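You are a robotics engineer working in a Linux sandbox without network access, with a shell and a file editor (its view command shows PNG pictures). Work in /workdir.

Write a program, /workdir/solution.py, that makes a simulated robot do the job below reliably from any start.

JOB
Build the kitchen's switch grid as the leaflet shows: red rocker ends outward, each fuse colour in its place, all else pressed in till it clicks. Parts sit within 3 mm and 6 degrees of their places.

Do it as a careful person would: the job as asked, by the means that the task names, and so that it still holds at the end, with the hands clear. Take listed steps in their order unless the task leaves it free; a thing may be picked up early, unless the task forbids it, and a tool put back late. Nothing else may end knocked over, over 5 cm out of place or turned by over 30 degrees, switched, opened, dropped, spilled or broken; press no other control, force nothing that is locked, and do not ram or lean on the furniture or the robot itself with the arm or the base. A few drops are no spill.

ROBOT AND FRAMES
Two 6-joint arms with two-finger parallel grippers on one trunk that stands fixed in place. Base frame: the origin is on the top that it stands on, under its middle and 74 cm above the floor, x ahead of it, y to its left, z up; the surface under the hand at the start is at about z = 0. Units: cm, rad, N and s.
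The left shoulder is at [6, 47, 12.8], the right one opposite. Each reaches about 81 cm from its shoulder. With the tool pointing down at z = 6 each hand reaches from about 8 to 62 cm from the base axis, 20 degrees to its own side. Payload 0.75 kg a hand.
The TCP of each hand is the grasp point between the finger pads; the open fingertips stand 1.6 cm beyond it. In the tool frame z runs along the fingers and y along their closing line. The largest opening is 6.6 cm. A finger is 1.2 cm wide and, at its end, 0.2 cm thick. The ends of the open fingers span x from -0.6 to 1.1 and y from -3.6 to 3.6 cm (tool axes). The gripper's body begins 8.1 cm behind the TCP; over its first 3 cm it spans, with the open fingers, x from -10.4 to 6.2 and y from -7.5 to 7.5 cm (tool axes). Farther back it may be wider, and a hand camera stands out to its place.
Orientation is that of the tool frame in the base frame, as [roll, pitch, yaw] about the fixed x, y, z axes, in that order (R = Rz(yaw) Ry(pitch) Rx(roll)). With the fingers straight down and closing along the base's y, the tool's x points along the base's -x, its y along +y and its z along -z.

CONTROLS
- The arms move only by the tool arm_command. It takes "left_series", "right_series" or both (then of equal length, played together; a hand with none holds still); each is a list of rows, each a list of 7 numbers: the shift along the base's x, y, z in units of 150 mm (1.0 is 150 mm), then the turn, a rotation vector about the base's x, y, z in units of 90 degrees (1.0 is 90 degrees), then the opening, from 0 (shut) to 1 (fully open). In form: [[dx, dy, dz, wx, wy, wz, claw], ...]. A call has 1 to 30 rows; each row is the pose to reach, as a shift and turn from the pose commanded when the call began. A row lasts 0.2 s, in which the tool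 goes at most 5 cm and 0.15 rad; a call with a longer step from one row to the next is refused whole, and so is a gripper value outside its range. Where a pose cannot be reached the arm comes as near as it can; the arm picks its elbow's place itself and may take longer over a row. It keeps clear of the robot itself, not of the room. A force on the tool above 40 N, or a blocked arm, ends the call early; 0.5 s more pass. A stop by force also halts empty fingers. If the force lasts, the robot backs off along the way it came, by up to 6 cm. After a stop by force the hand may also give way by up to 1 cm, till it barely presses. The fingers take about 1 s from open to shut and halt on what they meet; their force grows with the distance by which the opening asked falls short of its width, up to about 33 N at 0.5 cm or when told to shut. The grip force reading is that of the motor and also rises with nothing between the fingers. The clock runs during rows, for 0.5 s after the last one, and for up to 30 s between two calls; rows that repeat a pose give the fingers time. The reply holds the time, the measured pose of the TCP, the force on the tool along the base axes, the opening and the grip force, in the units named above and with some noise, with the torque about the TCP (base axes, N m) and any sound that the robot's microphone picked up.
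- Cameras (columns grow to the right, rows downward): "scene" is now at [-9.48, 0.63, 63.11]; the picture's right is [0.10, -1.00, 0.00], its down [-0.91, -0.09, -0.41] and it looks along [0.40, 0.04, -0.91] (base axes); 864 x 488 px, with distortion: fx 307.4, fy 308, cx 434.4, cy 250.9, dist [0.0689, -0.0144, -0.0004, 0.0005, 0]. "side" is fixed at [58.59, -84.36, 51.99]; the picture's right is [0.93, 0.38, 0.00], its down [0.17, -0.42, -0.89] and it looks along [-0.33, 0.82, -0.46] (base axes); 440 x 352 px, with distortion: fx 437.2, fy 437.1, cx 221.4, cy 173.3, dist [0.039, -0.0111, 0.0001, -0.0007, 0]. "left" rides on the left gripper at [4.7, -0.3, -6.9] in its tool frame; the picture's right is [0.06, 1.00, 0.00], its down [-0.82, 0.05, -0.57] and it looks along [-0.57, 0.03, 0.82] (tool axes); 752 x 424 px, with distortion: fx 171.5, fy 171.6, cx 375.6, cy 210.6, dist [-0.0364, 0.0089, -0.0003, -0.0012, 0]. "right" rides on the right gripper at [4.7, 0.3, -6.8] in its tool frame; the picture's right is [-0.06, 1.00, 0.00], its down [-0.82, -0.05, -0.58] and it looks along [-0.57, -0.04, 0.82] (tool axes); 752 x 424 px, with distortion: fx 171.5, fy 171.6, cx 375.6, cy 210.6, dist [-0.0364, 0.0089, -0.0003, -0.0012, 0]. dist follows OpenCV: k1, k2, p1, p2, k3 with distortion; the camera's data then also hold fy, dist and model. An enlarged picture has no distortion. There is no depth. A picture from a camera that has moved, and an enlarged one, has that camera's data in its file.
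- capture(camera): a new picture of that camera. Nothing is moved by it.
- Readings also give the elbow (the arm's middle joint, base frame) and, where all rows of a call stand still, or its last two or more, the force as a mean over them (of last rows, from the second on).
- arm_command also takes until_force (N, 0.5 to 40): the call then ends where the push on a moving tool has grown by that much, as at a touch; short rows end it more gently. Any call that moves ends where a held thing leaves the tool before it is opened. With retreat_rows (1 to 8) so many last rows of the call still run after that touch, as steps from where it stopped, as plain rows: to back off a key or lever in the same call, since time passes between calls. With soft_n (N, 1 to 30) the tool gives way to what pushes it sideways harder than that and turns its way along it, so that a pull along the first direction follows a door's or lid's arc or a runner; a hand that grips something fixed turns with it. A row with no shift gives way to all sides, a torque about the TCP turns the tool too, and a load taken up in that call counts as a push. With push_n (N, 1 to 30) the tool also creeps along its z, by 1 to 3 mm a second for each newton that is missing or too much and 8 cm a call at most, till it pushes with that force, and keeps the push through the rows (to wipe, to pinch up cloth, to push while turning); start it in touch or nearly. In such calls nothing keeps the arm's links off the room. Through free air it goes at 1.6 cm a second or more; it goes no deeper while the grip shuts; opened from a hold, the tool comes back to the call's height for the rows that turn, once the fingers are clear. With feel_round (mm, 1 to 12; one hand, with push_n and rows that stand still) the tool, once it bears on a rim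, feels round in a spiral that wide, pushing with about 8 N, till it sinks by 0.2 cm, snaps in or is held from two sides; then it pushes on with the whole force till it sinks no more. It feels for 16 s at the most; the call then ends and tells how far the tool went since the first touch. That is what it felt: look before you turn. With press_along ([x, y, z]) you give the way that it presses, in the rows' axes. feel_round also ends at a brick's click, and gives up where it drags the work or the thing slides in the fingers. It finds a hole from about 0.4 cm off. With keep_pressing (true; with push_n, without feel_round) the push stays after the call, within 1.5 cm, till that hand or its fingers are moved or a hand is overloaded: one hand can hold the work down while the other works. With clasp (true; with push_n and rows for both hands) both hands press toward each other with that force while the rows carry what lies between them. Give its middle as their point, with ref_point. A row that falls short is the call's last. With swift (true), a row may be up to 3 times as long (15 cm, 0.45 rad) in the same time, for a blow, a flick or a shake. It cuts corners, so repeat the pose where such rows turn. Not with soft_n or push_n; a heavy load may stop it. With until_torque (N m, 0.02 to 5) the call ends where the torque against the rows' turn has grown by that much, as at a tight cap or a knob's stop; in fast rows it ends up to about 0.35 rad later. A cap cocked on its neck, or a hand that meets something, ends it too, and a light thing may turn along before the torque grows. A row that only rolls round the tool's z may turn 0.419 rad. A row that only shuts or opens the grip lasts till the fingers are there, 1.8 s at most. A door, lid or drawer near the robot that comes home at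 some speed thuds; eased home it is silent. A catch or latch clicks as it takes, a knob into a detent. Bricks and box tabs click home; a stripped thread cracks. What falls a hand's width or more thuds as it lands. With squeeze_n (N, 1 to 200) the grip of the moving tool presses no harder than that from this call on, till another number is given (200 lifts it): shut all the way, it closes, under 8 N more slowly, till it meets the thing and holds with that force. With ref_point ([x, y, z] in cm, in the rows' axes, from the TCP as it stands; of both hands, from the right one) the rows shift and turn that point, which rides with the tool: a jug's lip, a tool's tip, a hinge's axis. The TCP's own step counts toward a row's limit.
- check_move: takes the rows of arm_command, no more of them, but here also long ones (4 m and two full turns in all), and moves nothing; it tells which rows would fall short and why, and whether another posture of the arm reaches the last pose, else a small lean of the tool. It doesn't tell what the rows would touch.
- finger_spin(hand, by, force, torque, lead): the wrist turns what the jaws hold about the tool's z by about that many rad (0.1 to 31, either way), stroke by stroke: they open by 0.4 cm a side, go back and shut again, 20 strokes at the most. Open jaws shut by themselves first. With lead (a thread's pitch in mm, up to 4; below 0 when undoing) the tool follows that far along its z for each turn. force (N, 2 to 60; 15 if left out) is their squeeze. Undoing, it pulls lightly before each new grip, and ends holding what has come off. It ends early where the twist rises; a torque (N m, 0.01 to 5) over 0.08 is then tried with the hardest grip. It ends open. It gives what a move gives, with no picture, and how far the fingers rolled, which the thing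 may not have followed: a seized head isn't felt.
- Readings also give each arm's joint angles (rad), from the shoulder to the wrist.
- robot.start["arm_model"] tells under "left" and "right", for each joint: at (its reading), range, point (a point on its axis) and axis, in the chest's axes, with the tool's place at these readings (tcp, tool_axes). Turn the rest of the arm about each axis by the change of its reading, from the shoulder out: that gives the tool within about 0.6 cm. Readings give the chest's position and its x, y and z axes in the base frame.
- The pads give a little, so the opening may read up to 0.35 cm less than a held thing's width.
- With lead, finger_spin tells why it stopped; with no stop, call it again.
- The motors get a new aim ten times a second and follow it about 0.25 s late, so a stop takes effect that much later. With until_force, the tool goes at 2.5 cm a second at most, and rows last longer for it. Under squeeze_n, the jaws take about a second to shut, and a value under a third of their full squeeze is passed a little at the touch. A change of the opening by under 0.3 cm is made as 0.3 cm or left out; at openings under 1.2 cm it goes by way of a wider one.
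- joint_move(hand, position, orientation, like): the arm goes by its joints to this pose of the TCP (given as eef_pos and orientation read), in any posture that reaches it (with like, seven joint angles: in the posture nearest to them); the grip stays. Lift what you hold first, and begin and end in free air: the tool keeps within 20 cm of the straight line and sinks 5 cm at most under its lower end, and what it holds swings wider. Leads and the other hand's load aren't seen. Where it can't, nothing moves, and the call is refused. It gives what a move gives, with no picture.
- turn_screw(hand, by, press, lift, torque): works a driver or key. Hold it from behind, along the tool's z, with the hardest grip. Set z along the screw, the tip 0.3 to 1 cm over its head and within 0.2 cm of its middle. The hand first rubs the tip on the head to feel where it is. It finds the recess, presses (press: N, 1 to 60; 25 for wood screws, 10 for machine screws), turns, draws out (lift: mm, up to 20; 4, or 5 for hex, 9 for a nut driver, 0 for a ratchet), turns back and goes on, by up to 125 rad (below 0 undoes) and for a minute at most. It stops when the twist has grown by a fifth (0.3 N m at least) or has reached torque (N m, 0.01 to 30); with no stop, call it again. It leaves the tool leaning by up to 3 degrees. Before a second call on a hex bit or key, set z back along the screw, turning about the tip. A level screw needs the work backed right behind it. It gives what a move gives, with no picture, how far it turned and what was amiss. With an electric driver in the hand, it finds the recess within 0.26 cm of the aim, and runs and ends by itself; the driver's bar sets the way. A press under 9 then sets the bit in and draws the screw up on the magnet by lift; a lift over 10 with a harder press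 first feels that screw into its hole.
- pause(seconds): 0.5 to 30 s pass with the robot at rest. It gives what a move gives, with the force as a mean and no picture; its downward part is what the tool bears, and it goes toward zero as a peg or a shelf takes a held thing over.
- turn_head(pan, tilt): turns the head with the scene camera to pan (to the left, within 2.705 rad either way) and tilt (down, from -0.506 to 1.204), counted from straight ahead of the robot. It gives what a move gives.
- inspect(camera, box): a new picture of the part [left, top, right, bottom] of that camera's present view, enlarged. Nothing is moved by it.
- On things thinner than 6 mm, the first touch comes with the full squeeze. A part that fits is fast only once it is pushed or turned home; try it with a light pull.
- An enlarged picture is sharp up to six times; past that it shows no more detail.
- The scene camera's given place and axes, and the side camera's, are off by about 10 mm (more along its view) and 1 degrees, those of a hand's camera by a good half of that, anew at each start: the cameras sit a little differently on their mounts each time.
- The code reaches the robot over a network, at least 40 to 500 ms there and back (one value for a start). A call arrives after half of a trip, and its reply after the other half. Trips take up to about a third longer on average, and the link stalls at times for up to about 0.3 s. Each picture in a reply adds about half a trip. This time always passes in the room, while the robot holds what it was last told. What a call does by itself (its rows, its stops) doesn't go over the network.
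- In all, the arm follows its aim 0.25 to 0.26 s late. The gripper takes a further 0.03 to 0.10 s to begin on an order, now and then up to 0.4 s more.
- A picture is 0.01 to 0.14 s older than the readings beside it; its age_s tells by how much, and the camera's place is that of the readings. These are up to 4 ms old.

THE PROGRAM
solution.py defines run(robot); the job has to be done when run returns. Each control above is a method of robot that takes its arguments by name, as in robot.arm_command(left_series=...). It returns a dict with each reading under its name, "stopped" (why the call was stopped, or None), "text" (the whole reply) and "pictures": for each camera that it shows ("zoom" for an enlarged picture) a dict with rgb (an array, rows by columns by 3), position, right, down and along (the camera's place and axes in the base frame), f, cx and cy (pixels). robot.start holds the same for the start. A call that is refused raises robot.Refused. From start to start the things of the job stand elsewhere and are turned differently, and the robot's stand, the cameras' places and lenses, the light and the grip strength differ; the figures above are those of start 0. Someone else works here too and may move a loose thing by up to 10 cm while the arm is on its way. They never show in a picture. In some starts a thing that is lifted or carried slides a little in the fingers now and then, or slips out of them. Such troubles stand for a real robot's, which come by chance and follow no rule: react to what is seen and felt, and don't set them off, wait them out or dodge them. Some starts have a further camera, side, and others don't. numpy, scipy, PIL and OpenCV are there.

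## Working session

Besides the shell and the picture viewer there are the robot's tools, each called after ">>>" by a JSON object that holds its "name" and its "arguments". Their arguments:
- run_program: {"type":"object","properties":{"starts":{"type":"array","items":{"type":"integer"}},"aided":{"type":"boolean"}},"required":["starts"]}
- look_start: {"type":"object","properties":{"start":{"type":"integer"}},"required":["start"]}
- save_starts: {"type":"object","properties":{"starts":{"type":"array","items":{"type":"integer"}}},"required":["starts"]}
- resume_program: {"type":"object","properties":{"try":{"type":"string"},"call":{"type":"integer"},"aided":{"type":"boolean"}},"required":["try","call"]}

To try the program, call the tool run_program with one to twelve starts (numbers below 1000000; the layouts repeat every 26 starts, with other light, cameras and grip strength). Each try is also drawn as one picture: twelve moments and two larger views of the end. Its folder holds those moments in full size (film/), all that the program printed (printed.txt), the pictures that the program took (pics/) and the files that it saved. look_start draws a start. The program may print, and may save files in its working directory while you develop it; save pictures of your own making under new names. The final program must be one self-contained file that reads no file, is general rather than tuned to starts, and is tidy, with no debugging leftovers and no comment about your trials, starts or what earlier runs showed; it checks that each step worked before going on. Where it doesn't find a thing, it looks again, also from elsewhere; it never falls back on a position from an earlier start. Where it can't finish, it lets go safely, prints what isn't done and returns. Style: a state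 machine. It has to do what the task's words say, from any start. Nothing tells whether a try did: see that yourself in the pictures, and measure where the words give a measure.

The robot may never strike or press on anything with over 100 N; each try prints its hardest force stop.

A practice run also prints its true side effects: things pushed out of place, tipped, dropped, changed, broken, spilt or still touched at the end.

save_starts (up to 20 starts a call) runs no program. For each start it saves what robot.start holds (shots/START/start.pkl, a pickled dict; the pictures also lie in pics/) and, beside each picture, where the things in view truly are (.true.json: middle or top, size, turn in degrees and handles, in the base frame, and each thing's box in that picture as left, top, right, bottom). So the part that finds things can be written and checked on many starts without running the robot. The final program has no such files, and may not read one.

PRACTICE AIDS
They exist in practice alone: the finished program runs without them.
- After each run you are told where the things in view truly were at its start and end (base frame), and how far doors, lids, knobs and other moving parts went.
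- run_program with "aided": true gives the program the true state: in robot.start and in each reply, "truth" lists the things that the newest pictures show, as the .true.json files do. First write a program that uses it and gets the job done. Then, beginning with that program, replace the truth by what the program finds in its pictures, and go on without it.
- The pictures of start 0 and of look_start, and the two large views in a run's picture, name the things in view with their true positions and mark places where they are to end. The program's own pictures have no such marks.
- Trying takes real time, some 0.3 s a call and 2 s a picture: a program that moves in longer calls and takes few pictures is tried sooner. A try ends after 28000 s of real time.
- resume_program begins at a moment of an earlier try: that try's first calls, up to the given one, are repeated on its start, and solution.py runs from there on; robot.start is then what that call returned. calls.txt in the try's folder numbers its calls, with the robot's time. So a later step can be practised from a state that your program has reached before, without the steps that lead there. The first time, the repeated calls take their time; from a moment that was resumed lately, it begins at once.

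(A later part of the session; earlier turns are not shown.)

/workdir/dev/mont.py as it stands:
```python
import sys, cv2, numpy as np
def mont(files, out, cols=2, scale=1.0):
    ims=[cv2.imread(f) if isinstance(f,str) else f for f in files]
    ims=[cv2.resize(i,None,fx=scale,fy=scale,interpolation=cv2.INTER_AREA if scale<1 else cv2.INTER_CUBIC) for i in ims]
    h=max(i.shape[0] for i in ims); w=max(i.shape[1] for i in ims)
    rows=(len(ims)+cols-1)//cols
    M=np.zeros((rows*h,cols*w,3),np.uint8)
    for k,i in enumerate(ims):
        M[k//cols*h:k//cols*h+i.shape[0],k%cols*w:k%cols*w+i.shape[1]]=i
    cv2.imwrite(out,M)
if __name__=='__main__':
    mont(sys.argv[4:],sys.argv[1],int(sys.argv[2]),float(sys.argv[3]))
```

```bash
cd /workdir; sed -n 260,510p src/i_job.py
```

```text
        """Plans anew for a part that has been looked at, and returns the state to go on with."""
        if all(seat.kind != part.kind for seat in self.world.open_seats()):
            return self.choose
        self.plan = next(filter(None, (Planner(self.world, self.arms, part, daring).best(hovering) for daring in (0.0, 0.5, 1.0))), None)
        return self.approach if self.plan else self.choose

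    def approach(self):
        """Hovers over the part, takes a close look at it and adapts the plan to that."""
        plan, arm, part = self.plan, self.arm, self.plan.part
        dev_plan(plan)  # dev
        if steepness(part.T @ plan.grip.T) < STEEP and not part.measured:
            return self.look_closer
        self.travel(arm, backed(part.T @ plan.grip.T, HOVER), plan.grip.opening)
        kind, before = part.kind, part.T
        self.examine(arm, part)
        distance, angle = gap(part.T, before)
        if part.kind == kind and distance < 0.35 and angle < 0.1:
            return self.grasp
        if self.rethink(part, arm) == self.choose:
            return self.choose
        goal = part.T @ self.plan.grip.T
        if not hovers_at(self.arm, goal):
            if self.visits['approach'] < 4 * (self.visits['grasp'] + 1):
                return self.approach
            self.travel(self.arm, backed(goal, HOVER), self.plan.grip.opening)
        dev_plan(self.plan)  # dev
        return self.grasp

    def grasp(self):
        """Takes the part, and checks by the opening that it is held as meant."""
        plan, arm, part, grip = self.plan, self.arm, self.plan.part, self.plan.grip
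        goal, width = part.T @ grip.T, None
        self.world.fumbles.append(goal)
        part.measured = False
        arm.move(grip.opening, backed(goal, HOVER - 0.8))
        arm.move(backed(goal, OVERSHOOT))
        print('    landed', (offset(inv(goal) @ arm.tip, np.eye(4)) * (10, 10, 10, 57, 57, 57)).round(1), arm.force)  # dev
        for _ in range(2):
            aside, across, deeper = apply(inv(goal), arm.tip[:3, 3])
            if deeper > -0.5 and max(abs(aside) / 0.25, abs(across) / 0.35, -deeper / 0.18, deeper / 0.25) > 1:
                arm.correct(backed(goal, OVERSHOOT * (deeper > 0)))
                print('    again ', (offset(inv(goal) @ arm.tip, np.eye(4)) * (10, 10, 10, 57, 57, 57)).round(1), arm.force)  # dev
        if apply(inv(goal), arm.tip[:3, 3])[2] > -0.4:
            arm.move(0.0, hold=1)
            width = arm.width
            print('    width %.2f of %.2f' % (arm.width, grip.width), (offset(inv(goal) @ arm.tip, np.eye(4)) * (10, 10, 10, 57, 57, 57)).round(1))  # dev
        if width is None or not (0.7 if grip.rough else grip.width - 0.4) < width < grip.width + 0.3:
            part.sure = False
            arm.move(grip.opening, backed(arm.tip, HOVER), touching=True)
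            return self.choose
        self.world.fumbles.pop()
        self.world.remove(part)
        self.gripped = shifted(inv(grip.T), offset(inv(arm.tip) @ part.T, inv(grip.T))[:3] * (1, 0, 1))
        arm.held = Thing(part.kind, self.gripped, part.sure)
        self.visits['replan'] = self.visits['line_up'] = 0
        return self.line_up if plan.seat else self.set_down

    def replan(self):
        """Finds a new way for the part that is in the hand; if there is none, it goes back where it was."""
        arm, grip, part = self.arm, self.plan.grip, Thing(self.arm.held.kind, self.plan.part.T)
        plans = (Planner(self.world, self.arms, part, daring).onward(arm, grip) for daring in (0.0, 0.5, 1.0))
        self.plan = next(filter(None, plans), Plan(0, arm, part, grip, part.T))
        dev_plan(self.plan)  # dev
        return self.line_up if self.plan.seat else self.set_down

    def set_down(self):
        """Puts the part on the table, to take it again in a better way."""
        self.travel(self.arm, self.tip_for(2.5))
        if not self.check_hold(self.look(self.arm, self.arm.tip[:3, 3], 1.6)) and self.visits['replan'] < 2:
            return self.replan
        self.lower()
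        return self.choose

    # ------------------------------------------------------------ states: putting a part in

    def line_up(self):
        """Brings the part to just over its seat, stage by stage and by sight."""
        plan, arm, seat = self.plan, self.arm, self.plan.seat
        if self.visits['line_up'] > 4:
            plan.grip = plan.grip.changed(inv(arm.held.T), False)
            return self.replan
        large, stages = seat.kind in World.LARGE, list(seat.stages)
        if large:
            self.travel(arm, beside(arm, self.world.relief(), self.tip_for(stages[0])))
            if not self.sight_seat(arm.look((0, 0, 0), 1.0)):
                raise Trouble('the housing is not where it was')
            arm.move(self.tip_for(stages[0]))
        else:
            self.travel(arm, self.tip_for(stages[0]))
        for looks in range(len(stages) + 3):
            view = self.seat_view(seat.depth)
            if not self.sight_seat(view) and not large and (looks == 0 or seat.kind != 'grommet'):
                raise Trouble('the housing is not where it was')
            if not self.check_hold(view):
                return self.replan
            print('    over', (offset(arm.tip @ arm.held.T, raised(plan.goal, stages[0])) * (10, 10, 10, 57, 57, 57)).round(1))  # dev
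            in_line = np.hypot(*self.place_of_foot()[:2]) < 0.3 and gap(arm.tip, self.tip_for())[1] < (0.02 if large else 0.04)
            if in_line and len(stages) == 1:
                break
            if len(stages) > 1 and (in_line or not large or looks > 1):
                stages.pop(0)
            arm.move(self.tip_for(stages[0]))
        return self.lay_plate if seat.kind == 'plate' else self.insert

    def insert(self):
        """Lowers the part into its seat; where it lands on the rim, it is lifted and aimed again."""
        arm, seat, bias = self.arm, self.plan.seat, np.zeros(3)
        arm.clicked = False
        for dither, coming in zip(DITHER, np.roll(DITHER, -1, 0)):
            if self.peck(bias + dither):
                return self.push_home
            bias -= 0.5 * (self.place_of_foot() - dither) * (1, 1, 0)
            arm.move(shifted(self.tip_for(seat.stages[-1]), bias + coming))
        if self.visits['line_up'] > 2:
            arm.feel_round(4, 8)
            print('    felt', (self.place_of_foot() * 10 - (0, 0, 10 * seat.depth)).round(1), arm.force)  # dev
            if self.place_of_foot()[2] < max(seat.depth - 0.5, seat.depth / 2):
                return self.push_home
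            arm.move(raised(arm.tip, 1.0), touching=True)
        return self.line_up

    def push_home(self):
        """Pushes the part in with the fingers that hold it; only the fuse carriers go in without a click."""
        arm, seat = self.arm, self.plan.seat
        self.push(self.tip_for(), 7 if seat.kind in FUSES else 37)
        height = self.place_of_foot()[2]
        if not -0.45 < height < seat.play and not (arm.clicked and height < 1.0):
            arm.move(raised(arm.tip, max(seat.depth + 0.6 - height, 0.5)), touching=True)
            return self.line_up
        self.visits['press'] = 0
        self.let_go()
        return self.fill_seat() if arm.clicked else self.check_seat

    def lay_plate(self):
        """The fingers reach through the plate's windows, so it is only started on the bezels and then let fall."""
        arm, seat, bias = self.arm, self.plan.seat, np.zeros(3)
        arm.clicked = False
        for _ in range(6):
            arm.move(shifted(self.tip_for(seat.depth - 0.45), bias), force=-2.0 * EZ, pace=arm.SLOW)
            print('    peck', (offset(arm.tip @ arm.held.T, raised(self.plan.goal, seat.depth)) * (10, 10, 10, 57, 57, 57)).round(1), arm.force)  # dev
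            miss = self.place_of_foot() * (1, 1, 0)
            if np.linalg.norm(miss) < 0.09:
                break
            bias -= 0.5 * miss
            arm.move(shifted(self.tip_for(seat.stages[-1]), bias))
        if np.linalg.norm(miss) >= 0.09 or self.visits['lay_plate'] % 2 == 0:
            arm.feel_round(3, 8)
            print('    felt', (offset(arm.tip @ arm.held.T, raised(self.plan.goal, seat.depth)) * (10, 10, 10, 57, 57, 57)).round(1), arm.force)  # dev
        self.visits['press'] = 0
        self.let_go()
        return self.check_seat

    def check_seat(self):
        """Looks whether a part that has not clicked is in its seat, and if so how it is to go on."""
        plan, arm, seat, world = self.plan, self.arm, self.plan.seat, self.world
        view = self.seat_view(0)
        self.sight_seat(view)
        others, spread = [*arm.in_view(), *world.landmarks()], (0.2, 0.2, 0.3, 0.04, 0.04, 0.04)
        part = max((Sighting(view, seat.kind, raised(plan.goal, height), others, 0.3, spread) for height in (0.1, 0.5, 0.9)), key=lambda s: s.score)
        step = offset(part.T, plan.goal)
        print('    seat sup %.2f q%.2f' % (part.fit.support, part.quality), (step * (10, 10, 10, 57, 57, 57)).round(1))  # dev
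        dev_picture(view, [part], others, 'seat')  # dev
        seen = part.cover.share(FUSES[seat.kind]) > 0.35 if seat.kind in FUSES else part.fit.support > 0.2
        if not seen:
            self.lost_at = plan.goal[:3, 3] * (1, 1, 0)
            if seat.kind in World.LARGE:
                world.add(Thing(seat.kind, raised(plan.goal, seat.depth)))
            raise Trouble(f'the {seat.kind} is not in its seat')
        if np.hypot(*step[:2]) < 0.4 and step[2] < seat.play + 0.15 and lean(part.T) < 0.12:
            if seat.kind in FUSES or (self.visits['press'] >= 2 and self.visits['check_seat'] > 8):
                return self.fill_seat()
            if self.visits['press'] < 2:
                return self.press
        world.add(Thing(seat.kind, part.T, True))
        return self.choose

    def press(self):
        """Presses the part home with the shut fingers, the second time as hard as the arm allows."""
        plan, arm, kind = self.plan, self.arm, self.plan.seat.kind
        point = {'switch': (0, -1.45, BEZEL_TOP), 'holder': (0, 1.08, BEZEL_TOP)}.get(kind, (0, 0, SHAPES[kind].high[2]))
        yaws = heading(plan.goal) + np.pi * (np.round((heading(arm.tip @ pose(R=DOWN)) - heading(plan.goal)) / np.pi) + np.arange(2))
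        _, goal = easiest([arm], self.world.relief(), apply(plan.goal, point), 0, yaws, 0.0)
        goal = pose(apply(plan.goal, point), (arm.tip if goal is None else goal)[:3, :3])
        goal = raised(goal, 0.5 * abs(goal[2, 0]))
        arm.move(raised(arm.tip, 0.5), 0.0, raised(goal, 3.2))
        arm.settle(raised(goal, 1.3), 0.2)
        self.push(goal, 37 if self.visits['press'] < 2 else 48)
        arm.move(raised(arm.tip, 3.0), 4.0, touching=True)
        return self.fill_seat() if arm.clicked else self.check_seat

    # ------------------------------------------------------------ states: after trouble, and at the end

    def recover(self):
        """Takes the hands out of the way and looks at everything again."""
        for arm in self.arms:
            if arm.tip[2, 3] < 12:
                arm.move(*([] if arm.held else [min(arm.width + 0.8, 6.6)]), raised(arm.tip, 3.5), touching=True)
            if arm.held:
                arm.move(0.0, hold=1)
                self.still_holds()
            self.park(arm)
        for thing in list(self.world.large.values()):
            if 'board' not in thing.kind and not self.world.follow(thing):
                print(f'the {thing.kind} is not to be seen')
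        if any(arm.held for arm in self.arms):
            return self.replan
        self.world.survey()
        return self.choose if self.lost_at is None else self.search

    def search(self):
        """Looks with the hands' cameras for parts that the scene camera does not show, first where one was lost."""
        world, housing = self.world, self.world.housing.T[:3, 3]
        points = [housing, housing + (12, 0, 0), *((x, y, 0) for y in (18, -18, 36, -36, 0) for x in (40, 18))]
        points, self.lost_at = points if self.lost_at is None else [self.lost_at, *points], None
        for point in np.array(points, float):
            arm, tip = easiest(self.arms, world.relief(), point, 15, self.visits['search'] - 1 + np.array([0, 0.8, -0.8, 3]), 6.6)
            if arm:
                self.travel(arm, tip, 6.6)
                world.adopt(world.parts_in(self.look(arm, point, 1.7), point[:2], (13, 13), arm.in_view(), True))
                if world.candidates():
                    return self.choose
        world.misses.clear()
        raise Trouble(f'no {world.open_seats()[0].kind} is to be found')

    def finish(self):
        """Puts back what is still in a hand, takes the hands away and tells what is not done."""
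        for arm in self.arms:
                if arm.held:
                    self.plan.goal = self.plan.part.T
                    self.travel(arm, self.tip_for(2.5))
                    self.lower()
                self.park(arm)
        missing = [seat.kind for seat in self.world.seats(False)]
        print('not in place: ' + ', '.join(missing) if missing else 'the switch grid is built')


def run(robot):
    cv2.setNumThreads(1)
    job = Job(robot)
    state = job.begin
    while state:
        state = job.step(state)
    job.finish()
```

```bash
cd /workdir; cat dev/lib.py dev/full.py dev/bl.py dev/v1.py dev/dump.py; ls dev dev/bench runs | tr '\n' ' '
```

```text
"""loads src/*.py into one namespace for experiments"""
import gzip,glob,sys,os,json,pickle,time
sys.path.insert(0,'/workdir/dev')
for _f in sorted(glob.glob(os.environ.get('SRC','/workdir/src')+'/*.py')):
    exec(compile(open(_f).read(),_f,'exec'),globals())
from mont import mont
def campose(p): return pose(p['position'],Rotation.from_matrix(np.array([p['right'],p['down'],p['along']]).T).as_matrix())
def toolpose(s,h): return pose(s[h+'_eef_pos'],Rotation.from_euler('xyz',s[h+'_orientation']).as_matrix())
def views(run,tags=None):
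    d=pickle.load(open(f'/workdir/runs/{run}/log.pkl','rb')); out=[]
    cast={c:colour_cast(p['rgb']) for c,p in d['start']['pictures'].items()}
    for i,l in enumerate(d['log']):
        if l['name']=='inspect' and (tags is None or l['tag'] in tags):
            p=l['reply']['pictures']['zoom']; c=l['args']['camera']; v=View(p,campose(p),cast[c]); v.cam=c; v.tag=l['tag']; v.state=l['state']; v.n=i; v.read=v.T.copy(); out.append(v)
    return d['start'],out
def truth(n):
    out={}
    for f in glob.glob(f'/workdir/shots/{n}/pics/*.true.json'):
        for t in json.load(open(f))['things']: out[(t['name'],*t['centre'])]=t
    return list(out.values())
def draw(v,placed,others=(),scale=1,crop=None,im=None,col=(255,0,255)):
    if im is None: im=cv2.resize(v.rgb[:,:,::-1],None,fx=scale,fy=scale,interpolation=cv2.INTER_CUBIC)
    if not placed: return im
    uv=(v.pixels(Outline(v,placed,others,5000).points)+0.5)*scale-0.5
    for u in uv: cv2.circle(im,tuple((u*16).astype(int).tolist()),10,col,-1,cv2.LINE_AA,4)
    if crop and len(uv): im=cv2.getRectSubPix(im,crop,tuple(((uv.min(0)+uv.max(0))/2).tolist()))
    return im
def bundle(build,par,vs,free,reaches=(5,3,3,2),prior=0.3):
    """vs: list of [view,T,extra]; build(par,extra)->Shape.  Views sharing the same list object for T share the pose."""
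    par=dict(par); p0=dict(par); nf=len(free)
    keys=[]; [keys.append(id(x[1])) for x in vs if id(x[1]) not in keys]
    for reach in reaches:
        M=[]
        for v,Tb,ex in vs:
            T=Tb[0]; S=build(par,ex); o=Outline(v,[(S,T)],(),3000); found,across,worth=o.search(v,np.eye(4),reach); P=apply(inv(T),o.points)
            raw=lambda Sh: np.array([[s.corners[a],s.corners[b]] for s in Sh.solids for a,b,_,_ in s.edges])
            E=raw(S); L=E[:,1]-E[:,0]; t=(((P[:,None]-E[None,:,0])*L).sum(2)/(L*L).sum(1).clip(1e-9)).clip(0,1)
            e=np.linalg.norm(E[None,:,0]+t[...,None]*L-P[:,None],axis=2).argmin(1); t=t[np.arange(len(P)),e][:,None]; D=[]
            for k in free:
                q=dict(par); q[k]+=1e-3; dE=(raw(build(q,ex))-E)/1e-3; D.append(dE[e,0]*(1-t)+dE[e,1]*t)
            planes=across@v.T[:3,:2].T-((found-v.centre)/v.f*across).sum(1)[:,None]*v.T[:3,2]
            M.append((P,np.array(D).reshape(nf,len(P),3),planes,worth))
        x=np.zeros(nf)
        for it in range(4):
            H=np.eye(nf+6*len(keys))*1e-3; b=np.zeros(len(H)); R=[]; done=set()
            for (v,Tb,ex),(P,D,planes,worth) in zip(vs,M):
                T=Tb[0]; j=keys.index(id(Tb)); W=apply(T,P+np.tensordot(x,D,1)); eye=v.T[:3,3]
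                G=planes*(v.f/((W-eye)@v.T[:3,2]))[:,None]; r=-(G*(W-eye)).sum(1)
                J=np.c_[((D@T[:3,:3].T)*G).sum(2).T,G,np.cross(W-T[:3,3],G)]
                w=worth/(1+(r/max(0.6,reach/(1.2+it)))**2)**2
                ix=np.r_[:nf,nf+6*j:nf+6*j+6]; H[np.ix_(ix,ix)]+=J.T@(J*w[:,None]); b[ix]+=J.T@(w*r); R.append(float((worth*np.exp(-r*r/2)).mean()))
                if len(Tb)>1 and j not in done:
                    done.add(j); s=slice(nf+6*j,nf+6*j+6); I=np.diag(1/np.square(Tb[2])); H[s,s]+=I; b[s]+=I@offset(Tb[1],T)
            H[:nf,:nf]+=np.eye(nf)/prior**2; b[:nf]+=(np.array([p0[k]-par[k] for k in free])-x)/prior**2
            d=np.linalg.solve(H,b); x+=d[:nf]; done=set()
            for v,Tb,ex in vs:
                j=keys.index(id(Tb))
                if j not in done: Tb[0]=nudged(Tb[0],d[nf+6*j:nf+6*j+6]); done.add(j)
        for k,dx in zip(free,x): par[k]+=dx
    sd=np.sqrt(np.diag(np.linalg.inv(H)))[:nf]
    print(' '.join(f'{k}={par[k]:.3f}({s:.3f})' for k,s in zip(free,sd)),'| sup',np.round(R,2)[:24])
    return par
np.set_printoptions(precision=3,suppress=True,linewidth=200)
class Logged:
    """wraps the robot and keeps calls and replies (without the pixels)"""
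    def __init__(s,robot): s._r=robot; s.start=robot.start; s.Refused=robot.Refused; s.log=[]; s.t=robot.start.get('time_s',0)
    def __getattr__(s,name):
        def call(**k):
            r=getattr(s._r,name)(**k); q=dict(r); s.t=r.get('time_s',s.t)
            if r.get('pictures'): q['pictures']={c:{**p,'rgb':cv2.imencode('.png',p['rgb'],[cv2.IMWRITE_PNG_COMPRESSION,1])[1]} for c,p in r['pictures'].items()}
            s.log.append(dict(name=name,args=k,reply=q)); return r
        return call
    def save(s): pickle.dump(dict(start=s.start,log=s.log),open('log.pkl','wb'))
class End(BaseException): pass
class Replay:
    class Refused(Exception): pass
    def __init__(s,run):
        d=pickle.load(open(f'/workdir/runs/{run}/log.pkl','rb')); s.start=d['start']; s.log=d['log']; s.i=0; s.t=0
    def __getattr__(s,name):
        def call(**k):
            if s.i>=len(s.log): raise End('log ends')
            l=s.log[s.i]
            if l['name']!=name: raise End(f'call {s.i}: {name} but log has {l["name"]}')
            s.i+=1; r=dict(l['reply']); s.t=r.get('time_s',s.t)
            if r.get('pictures'): r['pictures']={c:{**p,'rgb':cv2.imdecode(p['rgb'],1)} for c,p in r['pictures'].items()}
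            return r
        return call
DEV=dict(n=0,robot=None,pics=True)
def dev_picture(view,placed,others,tag):
    if DEV['pics']:
        DEV['n']+=1; cv2.imwrite('d%03d_%s.jpg'%(getattr(DEV['robot'],'count',DEV['n']),tag),draw(view,placed,others))
def dev_plan(p):
    tip=p.part.T@p.grip.T; end=p.goal@p.grip.T; a=lambda T:np.degrees(np.arccos(min(1,-T[2,2])))*np.sign(-T[2,0]+1e-9)
    print('  PLAN',p.arm.hand,p.part.kind,p.part.middle.round(1),'tilt %d'%np.degrees(lean(p.part.T)),'w%.1f slant %d -> %d'%(p.grip.width,a(tip),a(end)),'seat' if p.seat else 'spot',p.goal[:3,3].round(1),'cost %.1f'%p.cost)
Logged.count=property(lambda s:len(s.log)+s.__dict__.get('base',0))
def checkpoint(job,state,robot):
    hs=[job,job.world,*job.arms]
    for h in hs: h.robot=None
    with gzip.open('ck%03d.pkl'%robot.count,'wb',1) as f: pickle.dump((job,state.__name__),f)
    for h in hs: h.robot=robot
def restore(path,robot):
    job,name=pickle.load((gzip.open if open(path,'rb').read(2)==b'\x1f\x8b' else open)(path,'rb'))
    for h in [job,job.world,*job.arms]: h.robot=robot
    if job.plan and hasattr(job.plan.grip,'T'):
        same=[g for g in grips_for(job.plan.part.kind) if np.allclose(g.T,job.plan.grip.T)]
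        if same: job.plan.grip=same[0]
    return job,getattr(job,name)
NAME={'switch module':'switch','fuse holder':'holder','cable grommet':'grommet','fuse carrier':'fuse'}
class Pics:
    def __init__(s,pics): s.pics=list(pics)
    def inspect(s,**k): return {'pictures':{'zoom':s.pics.pop(0)}}
def cached(n):
    d=pickle.load(open(f'/workdir/dev/cache/{n:02d}.pkl','rb')); w=d['job'].world; w.barred=w.barred.astype(np.float32); w.backdrop=w.backdrop.astype(np.float32)
    w.misses,w.fumbles,w.loose=[],[],[]; w.stands=[(STAND,raised(w.large[k].T,-w.LARGE[k][0])) for k in ('frame','plate')]
    for t in w.large.values(): t.sure=False
    w.robot=Pics(d['pics']); tr=d['truth']; sh=w.housing.middle-[t['centre'] for t in tr if 'housing' in t['name']][0]; sh[2]=0
    order=iter(['brown','red','brown','black']); out=[]
    for t in tr:
        if t['name'] in NAME:
            k=NAME[t['name']]; out.append(dict(t,kind=k if k!='fuse' else next(order)+' fuse',c=t['centre']+sh))
    return d['job'],[View(p,w.camera,w.cast) for p in d['pics']],out

def dev_trouble(e):
    import traceback
    print('TROUBLE',type(e).__name__)
    if not isinstance(e,Trouble): traceback.print_exc(file=sys.stdout); DEV['bugs']=DEV.get('bugs',0)+1
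def dev_run(robot,job=None,state=None,until=lambda job,state:False,tmax=1500,every=('choose','line_up','lay_plate','recover')):
    cv2.setNumThreads(1); t0=robot.t
    try:
        if job is None: job=Job(robot); state=job.begin
        while state and robot.t-t0<tmax and DEV.get('bugs',0)<4 and not until(job,state):
            print(f'[{robot.count} {robot.t:.0f}s cpu{time.process_time():.0f}] {state.__name__}')
            if state.__name__ in every: checkpoint(job,state,robot)
            state=job.step(state)
        if not state: job.finish()
    finally: robot.save(); print(' \n'*900)
    return job
import sys; sys.path.insert(0,'/workdir/dev')
from lib import *
def run(robot):
    robot=DEV['robot']=Logged(robot); dev_run(robot,tmax=1200)
# bench loader
import sys; sys.path.insert(0,'/workdir/dev')
from lib import *
cv2.setNumThreads(1); DEV['pics']=False
def bench(tags,runs=None):
    out=[]
    for f in sorted(glob.glob('/workdir/dev/bench/*.pkl')):
        if runs and not any(r in f for r in runs): continue
        out+=[o for o in pickle.load(open(f,'rb')) if o['tag'] in tags]
    return out
def view_of(o): return View({**o['pic'],'rgb':cv2.imdecode(o['pic']['rgb'],1)},o['T'].copy(),o['cast'])
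def true_near(o,kind,point):
    """truth entry of this kin nearest to a world point, and the shift world - true"""
    tr=o['truth'] or []
    h=[t for t in tr if 'housing' in t['name']]
    key={'switch':'switch module','holder':'fuse holder','grommet':'grommet','frame':'frame','plate':'plate'}.get(kind,'carrier')
    c=[t for t in tr if key in t['name']]
    if not h or not c: return None,None
    sh=o['large']['housing'].middle-h[0]['centre']; sh[2]=0
    return min(c,key=lambda t:np.linalg.norm(t['centre']+sh-point)),sh
from bl import *
import io,contextlib
def replay(run,ck,upto):
    rp=Replay(run); rp.i=ck; job,state=restore(f'/workdir/runs/{run}/ck{ck:03d}.pkl',rp); V=[]
    ol=Arm.look
    def look(arm,*a,**k):
        v=ol(arm,*a,**k); v.hand=arm.in_view(); v.call=rp.i-1; V.append(v); return v
    Arm.look=look; os_=World.scene_view
    def sv(w,*a,**k):
        v=os_(w,*a,**k); v.hand=[]; v.call=rp.i-1; V.append(v); return v
    World.scene_view=sv
    with contextlib.redirect_stdout(io.StringIO()):
        while rp.i<upto: state=job.step(state)
    Arm.look=ol; World.scene_view=os_
    return job,{v.call:v for v in V},rp
if __name__=='__main__':
    job,V,rp=replay('017_start62',175,193); w=job.world
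    pickle.dump(([(t.kind,t.T) for t in w.landmarks()],{k:(v.rgb,v.T,v.f,v.centre,v.image,v.hand) for k,v in V.items()}),open('/tmp/c62.pkl','wb'))
    v=V[187]; tones=v.tones(v.image); others=[*w.landmarks(),*v.hand]
    ex=v.painted(others); explained=(ex!=MAT)*likeness(tones,ex)
    g=lambda a:cv2.cvtColor((a.clip(0,1)*255).astype(np.uint8),cv2.COLOR_GRAY2BGR)
    mont([g(explained),g(likeness(tones,WHITE)),g(likeness(tones,GREY)),g((tones[...,0]+2)/3)],'/workdir/v/a.png',2,0.9)
    eye=v.T[:3,3]; relief=Relief(w.landmarks())
    pts=np.stack(np.meshgrid(np.arange(15,41,.33),np.arange(-4,22,.33),[0.]),-1).reshape(-1,3); pts[:,2]=relief.at(pts)+1.3
    for s in find_parts(v,['module'],pts,others,relief,thorough=True): print(s.kind,s.middle.round(1),int(np.degrees(lean(s.T))),'q%.2f sup%.2f spill%.2f'%(s.quality,s.fit.support,s.cover.spill))
    for p in ((400,30),(350,110),(370,205),(420,230),(275,235)): print(p,tones[p[1],p[0]])
# replays a run (SRC = its code) and keeps the inputs of the vision steps
import sys; sys.path.insert(0,'/workdir/dev')
import lib,copy,io,contextlib
from lib import *
run=sys.argv[1]; DEV['pics']=False
rp=Replay(run); out=[]
job=Job(rp); state=job.begin
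last={}
ol=Arm.look
def look(arm,*a,**k):
    v=ol(arm,*a,**k); last['view']=v; last['call']=rp.i-1; return v
Arm.look=look
def snap(tag,arm,**k):
    w=job.world; v=last['view']; l=rp.log[last['call']]['reply']
    out.append(dict(tag=tag,run=run,call=last['call'],pic={**l['pictures']['zoom']},cast=arm.cast,T=v.T.copy(),tip=arm.tip,width=arm.width,truth=l.get('truth'),
        held=copy.copy(arm.held) and Thing(arm.held.kind,arm.held.T.copy(),arm.held.sure),large={k:Thing(t.kind,t.T.copy()) for k,t in w.large.items()},seated=w.seated(),
        loose=[Thing(t.kind,t.T.copy(),t.sure) for t in w.loose],goal=job.plan.goal.copy(),seat=copy.copy(job.plan.seat),grip=copy.copy(job.plan.grip),pick=last.get('pick'),held0=last.get('held0'),**k))
def wrap(cls,name,pre):
    f=getattr(cls,name)
    def g(s,*a,**k):
        pre(s,*a,**k); return f(s,*a,**k)
    g.__name__=name; setattr(cls,name,g)
wrap(Job,'check_hold',lambda s,view:snap('hold',s.arm))
wrap(Job,'sight_seat',lambda s,view:snap('sight',s.arm))
wrap(World,'examine',lambda s,view,part,hand:job.plan and snap('examine',job.arm,part=Thing(part.kind,part.T.copy(),part.sure)))
f0=Job.check_seat
def check_seat(s):
    w=s.world; loose=list(w.loose); large=dict(w.large); r=f0(s); a,b=w.loose,w.large; w.loose,w.large=loose,large; snap('seat',s.arm); w.loose,w.large=a,b; return r
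Job.check_seat=check_seat
g0=Job.grasp
def grasp(s):
    r=g0(s)
    if s.arm.held: last['pick']=rp.i; last['held0']=s.arm.held.T.copy()
    return r
Job.grasp=grasp
cv2.setNumThreads(1)
try:
    with contextlib.redirect_stdout(io.StringIO()):
        while state: state=job.step(state)
except End as e: print(run,e)
pickle.dump(out,open(f'dev/bench/{run}.pkl','wb')); print(run,rp.i,len(rp.log),collections.Counter(o['tag'] for o in out))
dev: __pycache__ an1.py an2.py an3.py an4.py an5.py an6.py b0.py b1.py b2.py bench bench_old bl.py build.py c1.py cache cal.pkl dump.py e1.py e2.py exp1.py f0.py f1.py f2.py f3.py fitlib.py fr.pkl full.py g1.py g2.py g3.py gr1.py h1.py h2.py h3.py h4.py h5.py h6.py h7.py head.txt k1.py k2.py kin0.py lib.py lib0.py m1.py m2.py m3.py m4.py m5.py mock.py mock.sh mont.py mv1.py mv2.py mv3.py mv4.py mv5.pkl mv5.py mv_011_start0.pkl mv_011_start1.pkl mv_011_start11.pkl mv_011_start9.pkl p1.py p2.py p3.py p3.sh p4.py pic.py q1.py q2.py q3.py r1.py r2.py s1.py s10.py s11.py s2.py s3.py s4.py s5.py s6.py s7.py s8.py s8.sh s9.py sc.py src011 src014 src016 src017 st1.py st2.py sum.py t1.py t2.py t3.py tr.py v1.py x_reach.py  dev/bench: 016_start57.pkl 016_start63.pkl 016_start67.pkl 016_start68.pkl 017_start52.pkl 017_start53.pkl 017_start55.pkl 017_start56.pkl 017_start59.pkl 017_start61.pkl 017_start62.pkl 017_start65.pkl  runs: 003_start0 004_start1 005_start0 006_start1 006_start2 006_start3 006_start4 006_start5 006_start6 007_start10 007_start13 007_start7 007_start8 008_start0 008_start7 009_start11 009_start9 010_start1 010_start9 011_start0 011_start1 011_start11 011_start9 012_start28 012_start29 012_start30 012_start31 012_start32 012_start33 012_start34 012_start36 012_start38 012_start39 012_start40 012_start41 013_start42 013_start43 013_start44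 013_start45 013_start46 013_start47 013_start48 013_start49 013_start50 013_start51 014_start54 014_start58 014_start60 014_start64 015_start0 015_start1 015_start2 015_start3 016_start57 016_start63 016_start67 016_start68 017_start52 017_start53 017_start55 017_start56 017_start59 017_start61 017_start62 017_start65 
```

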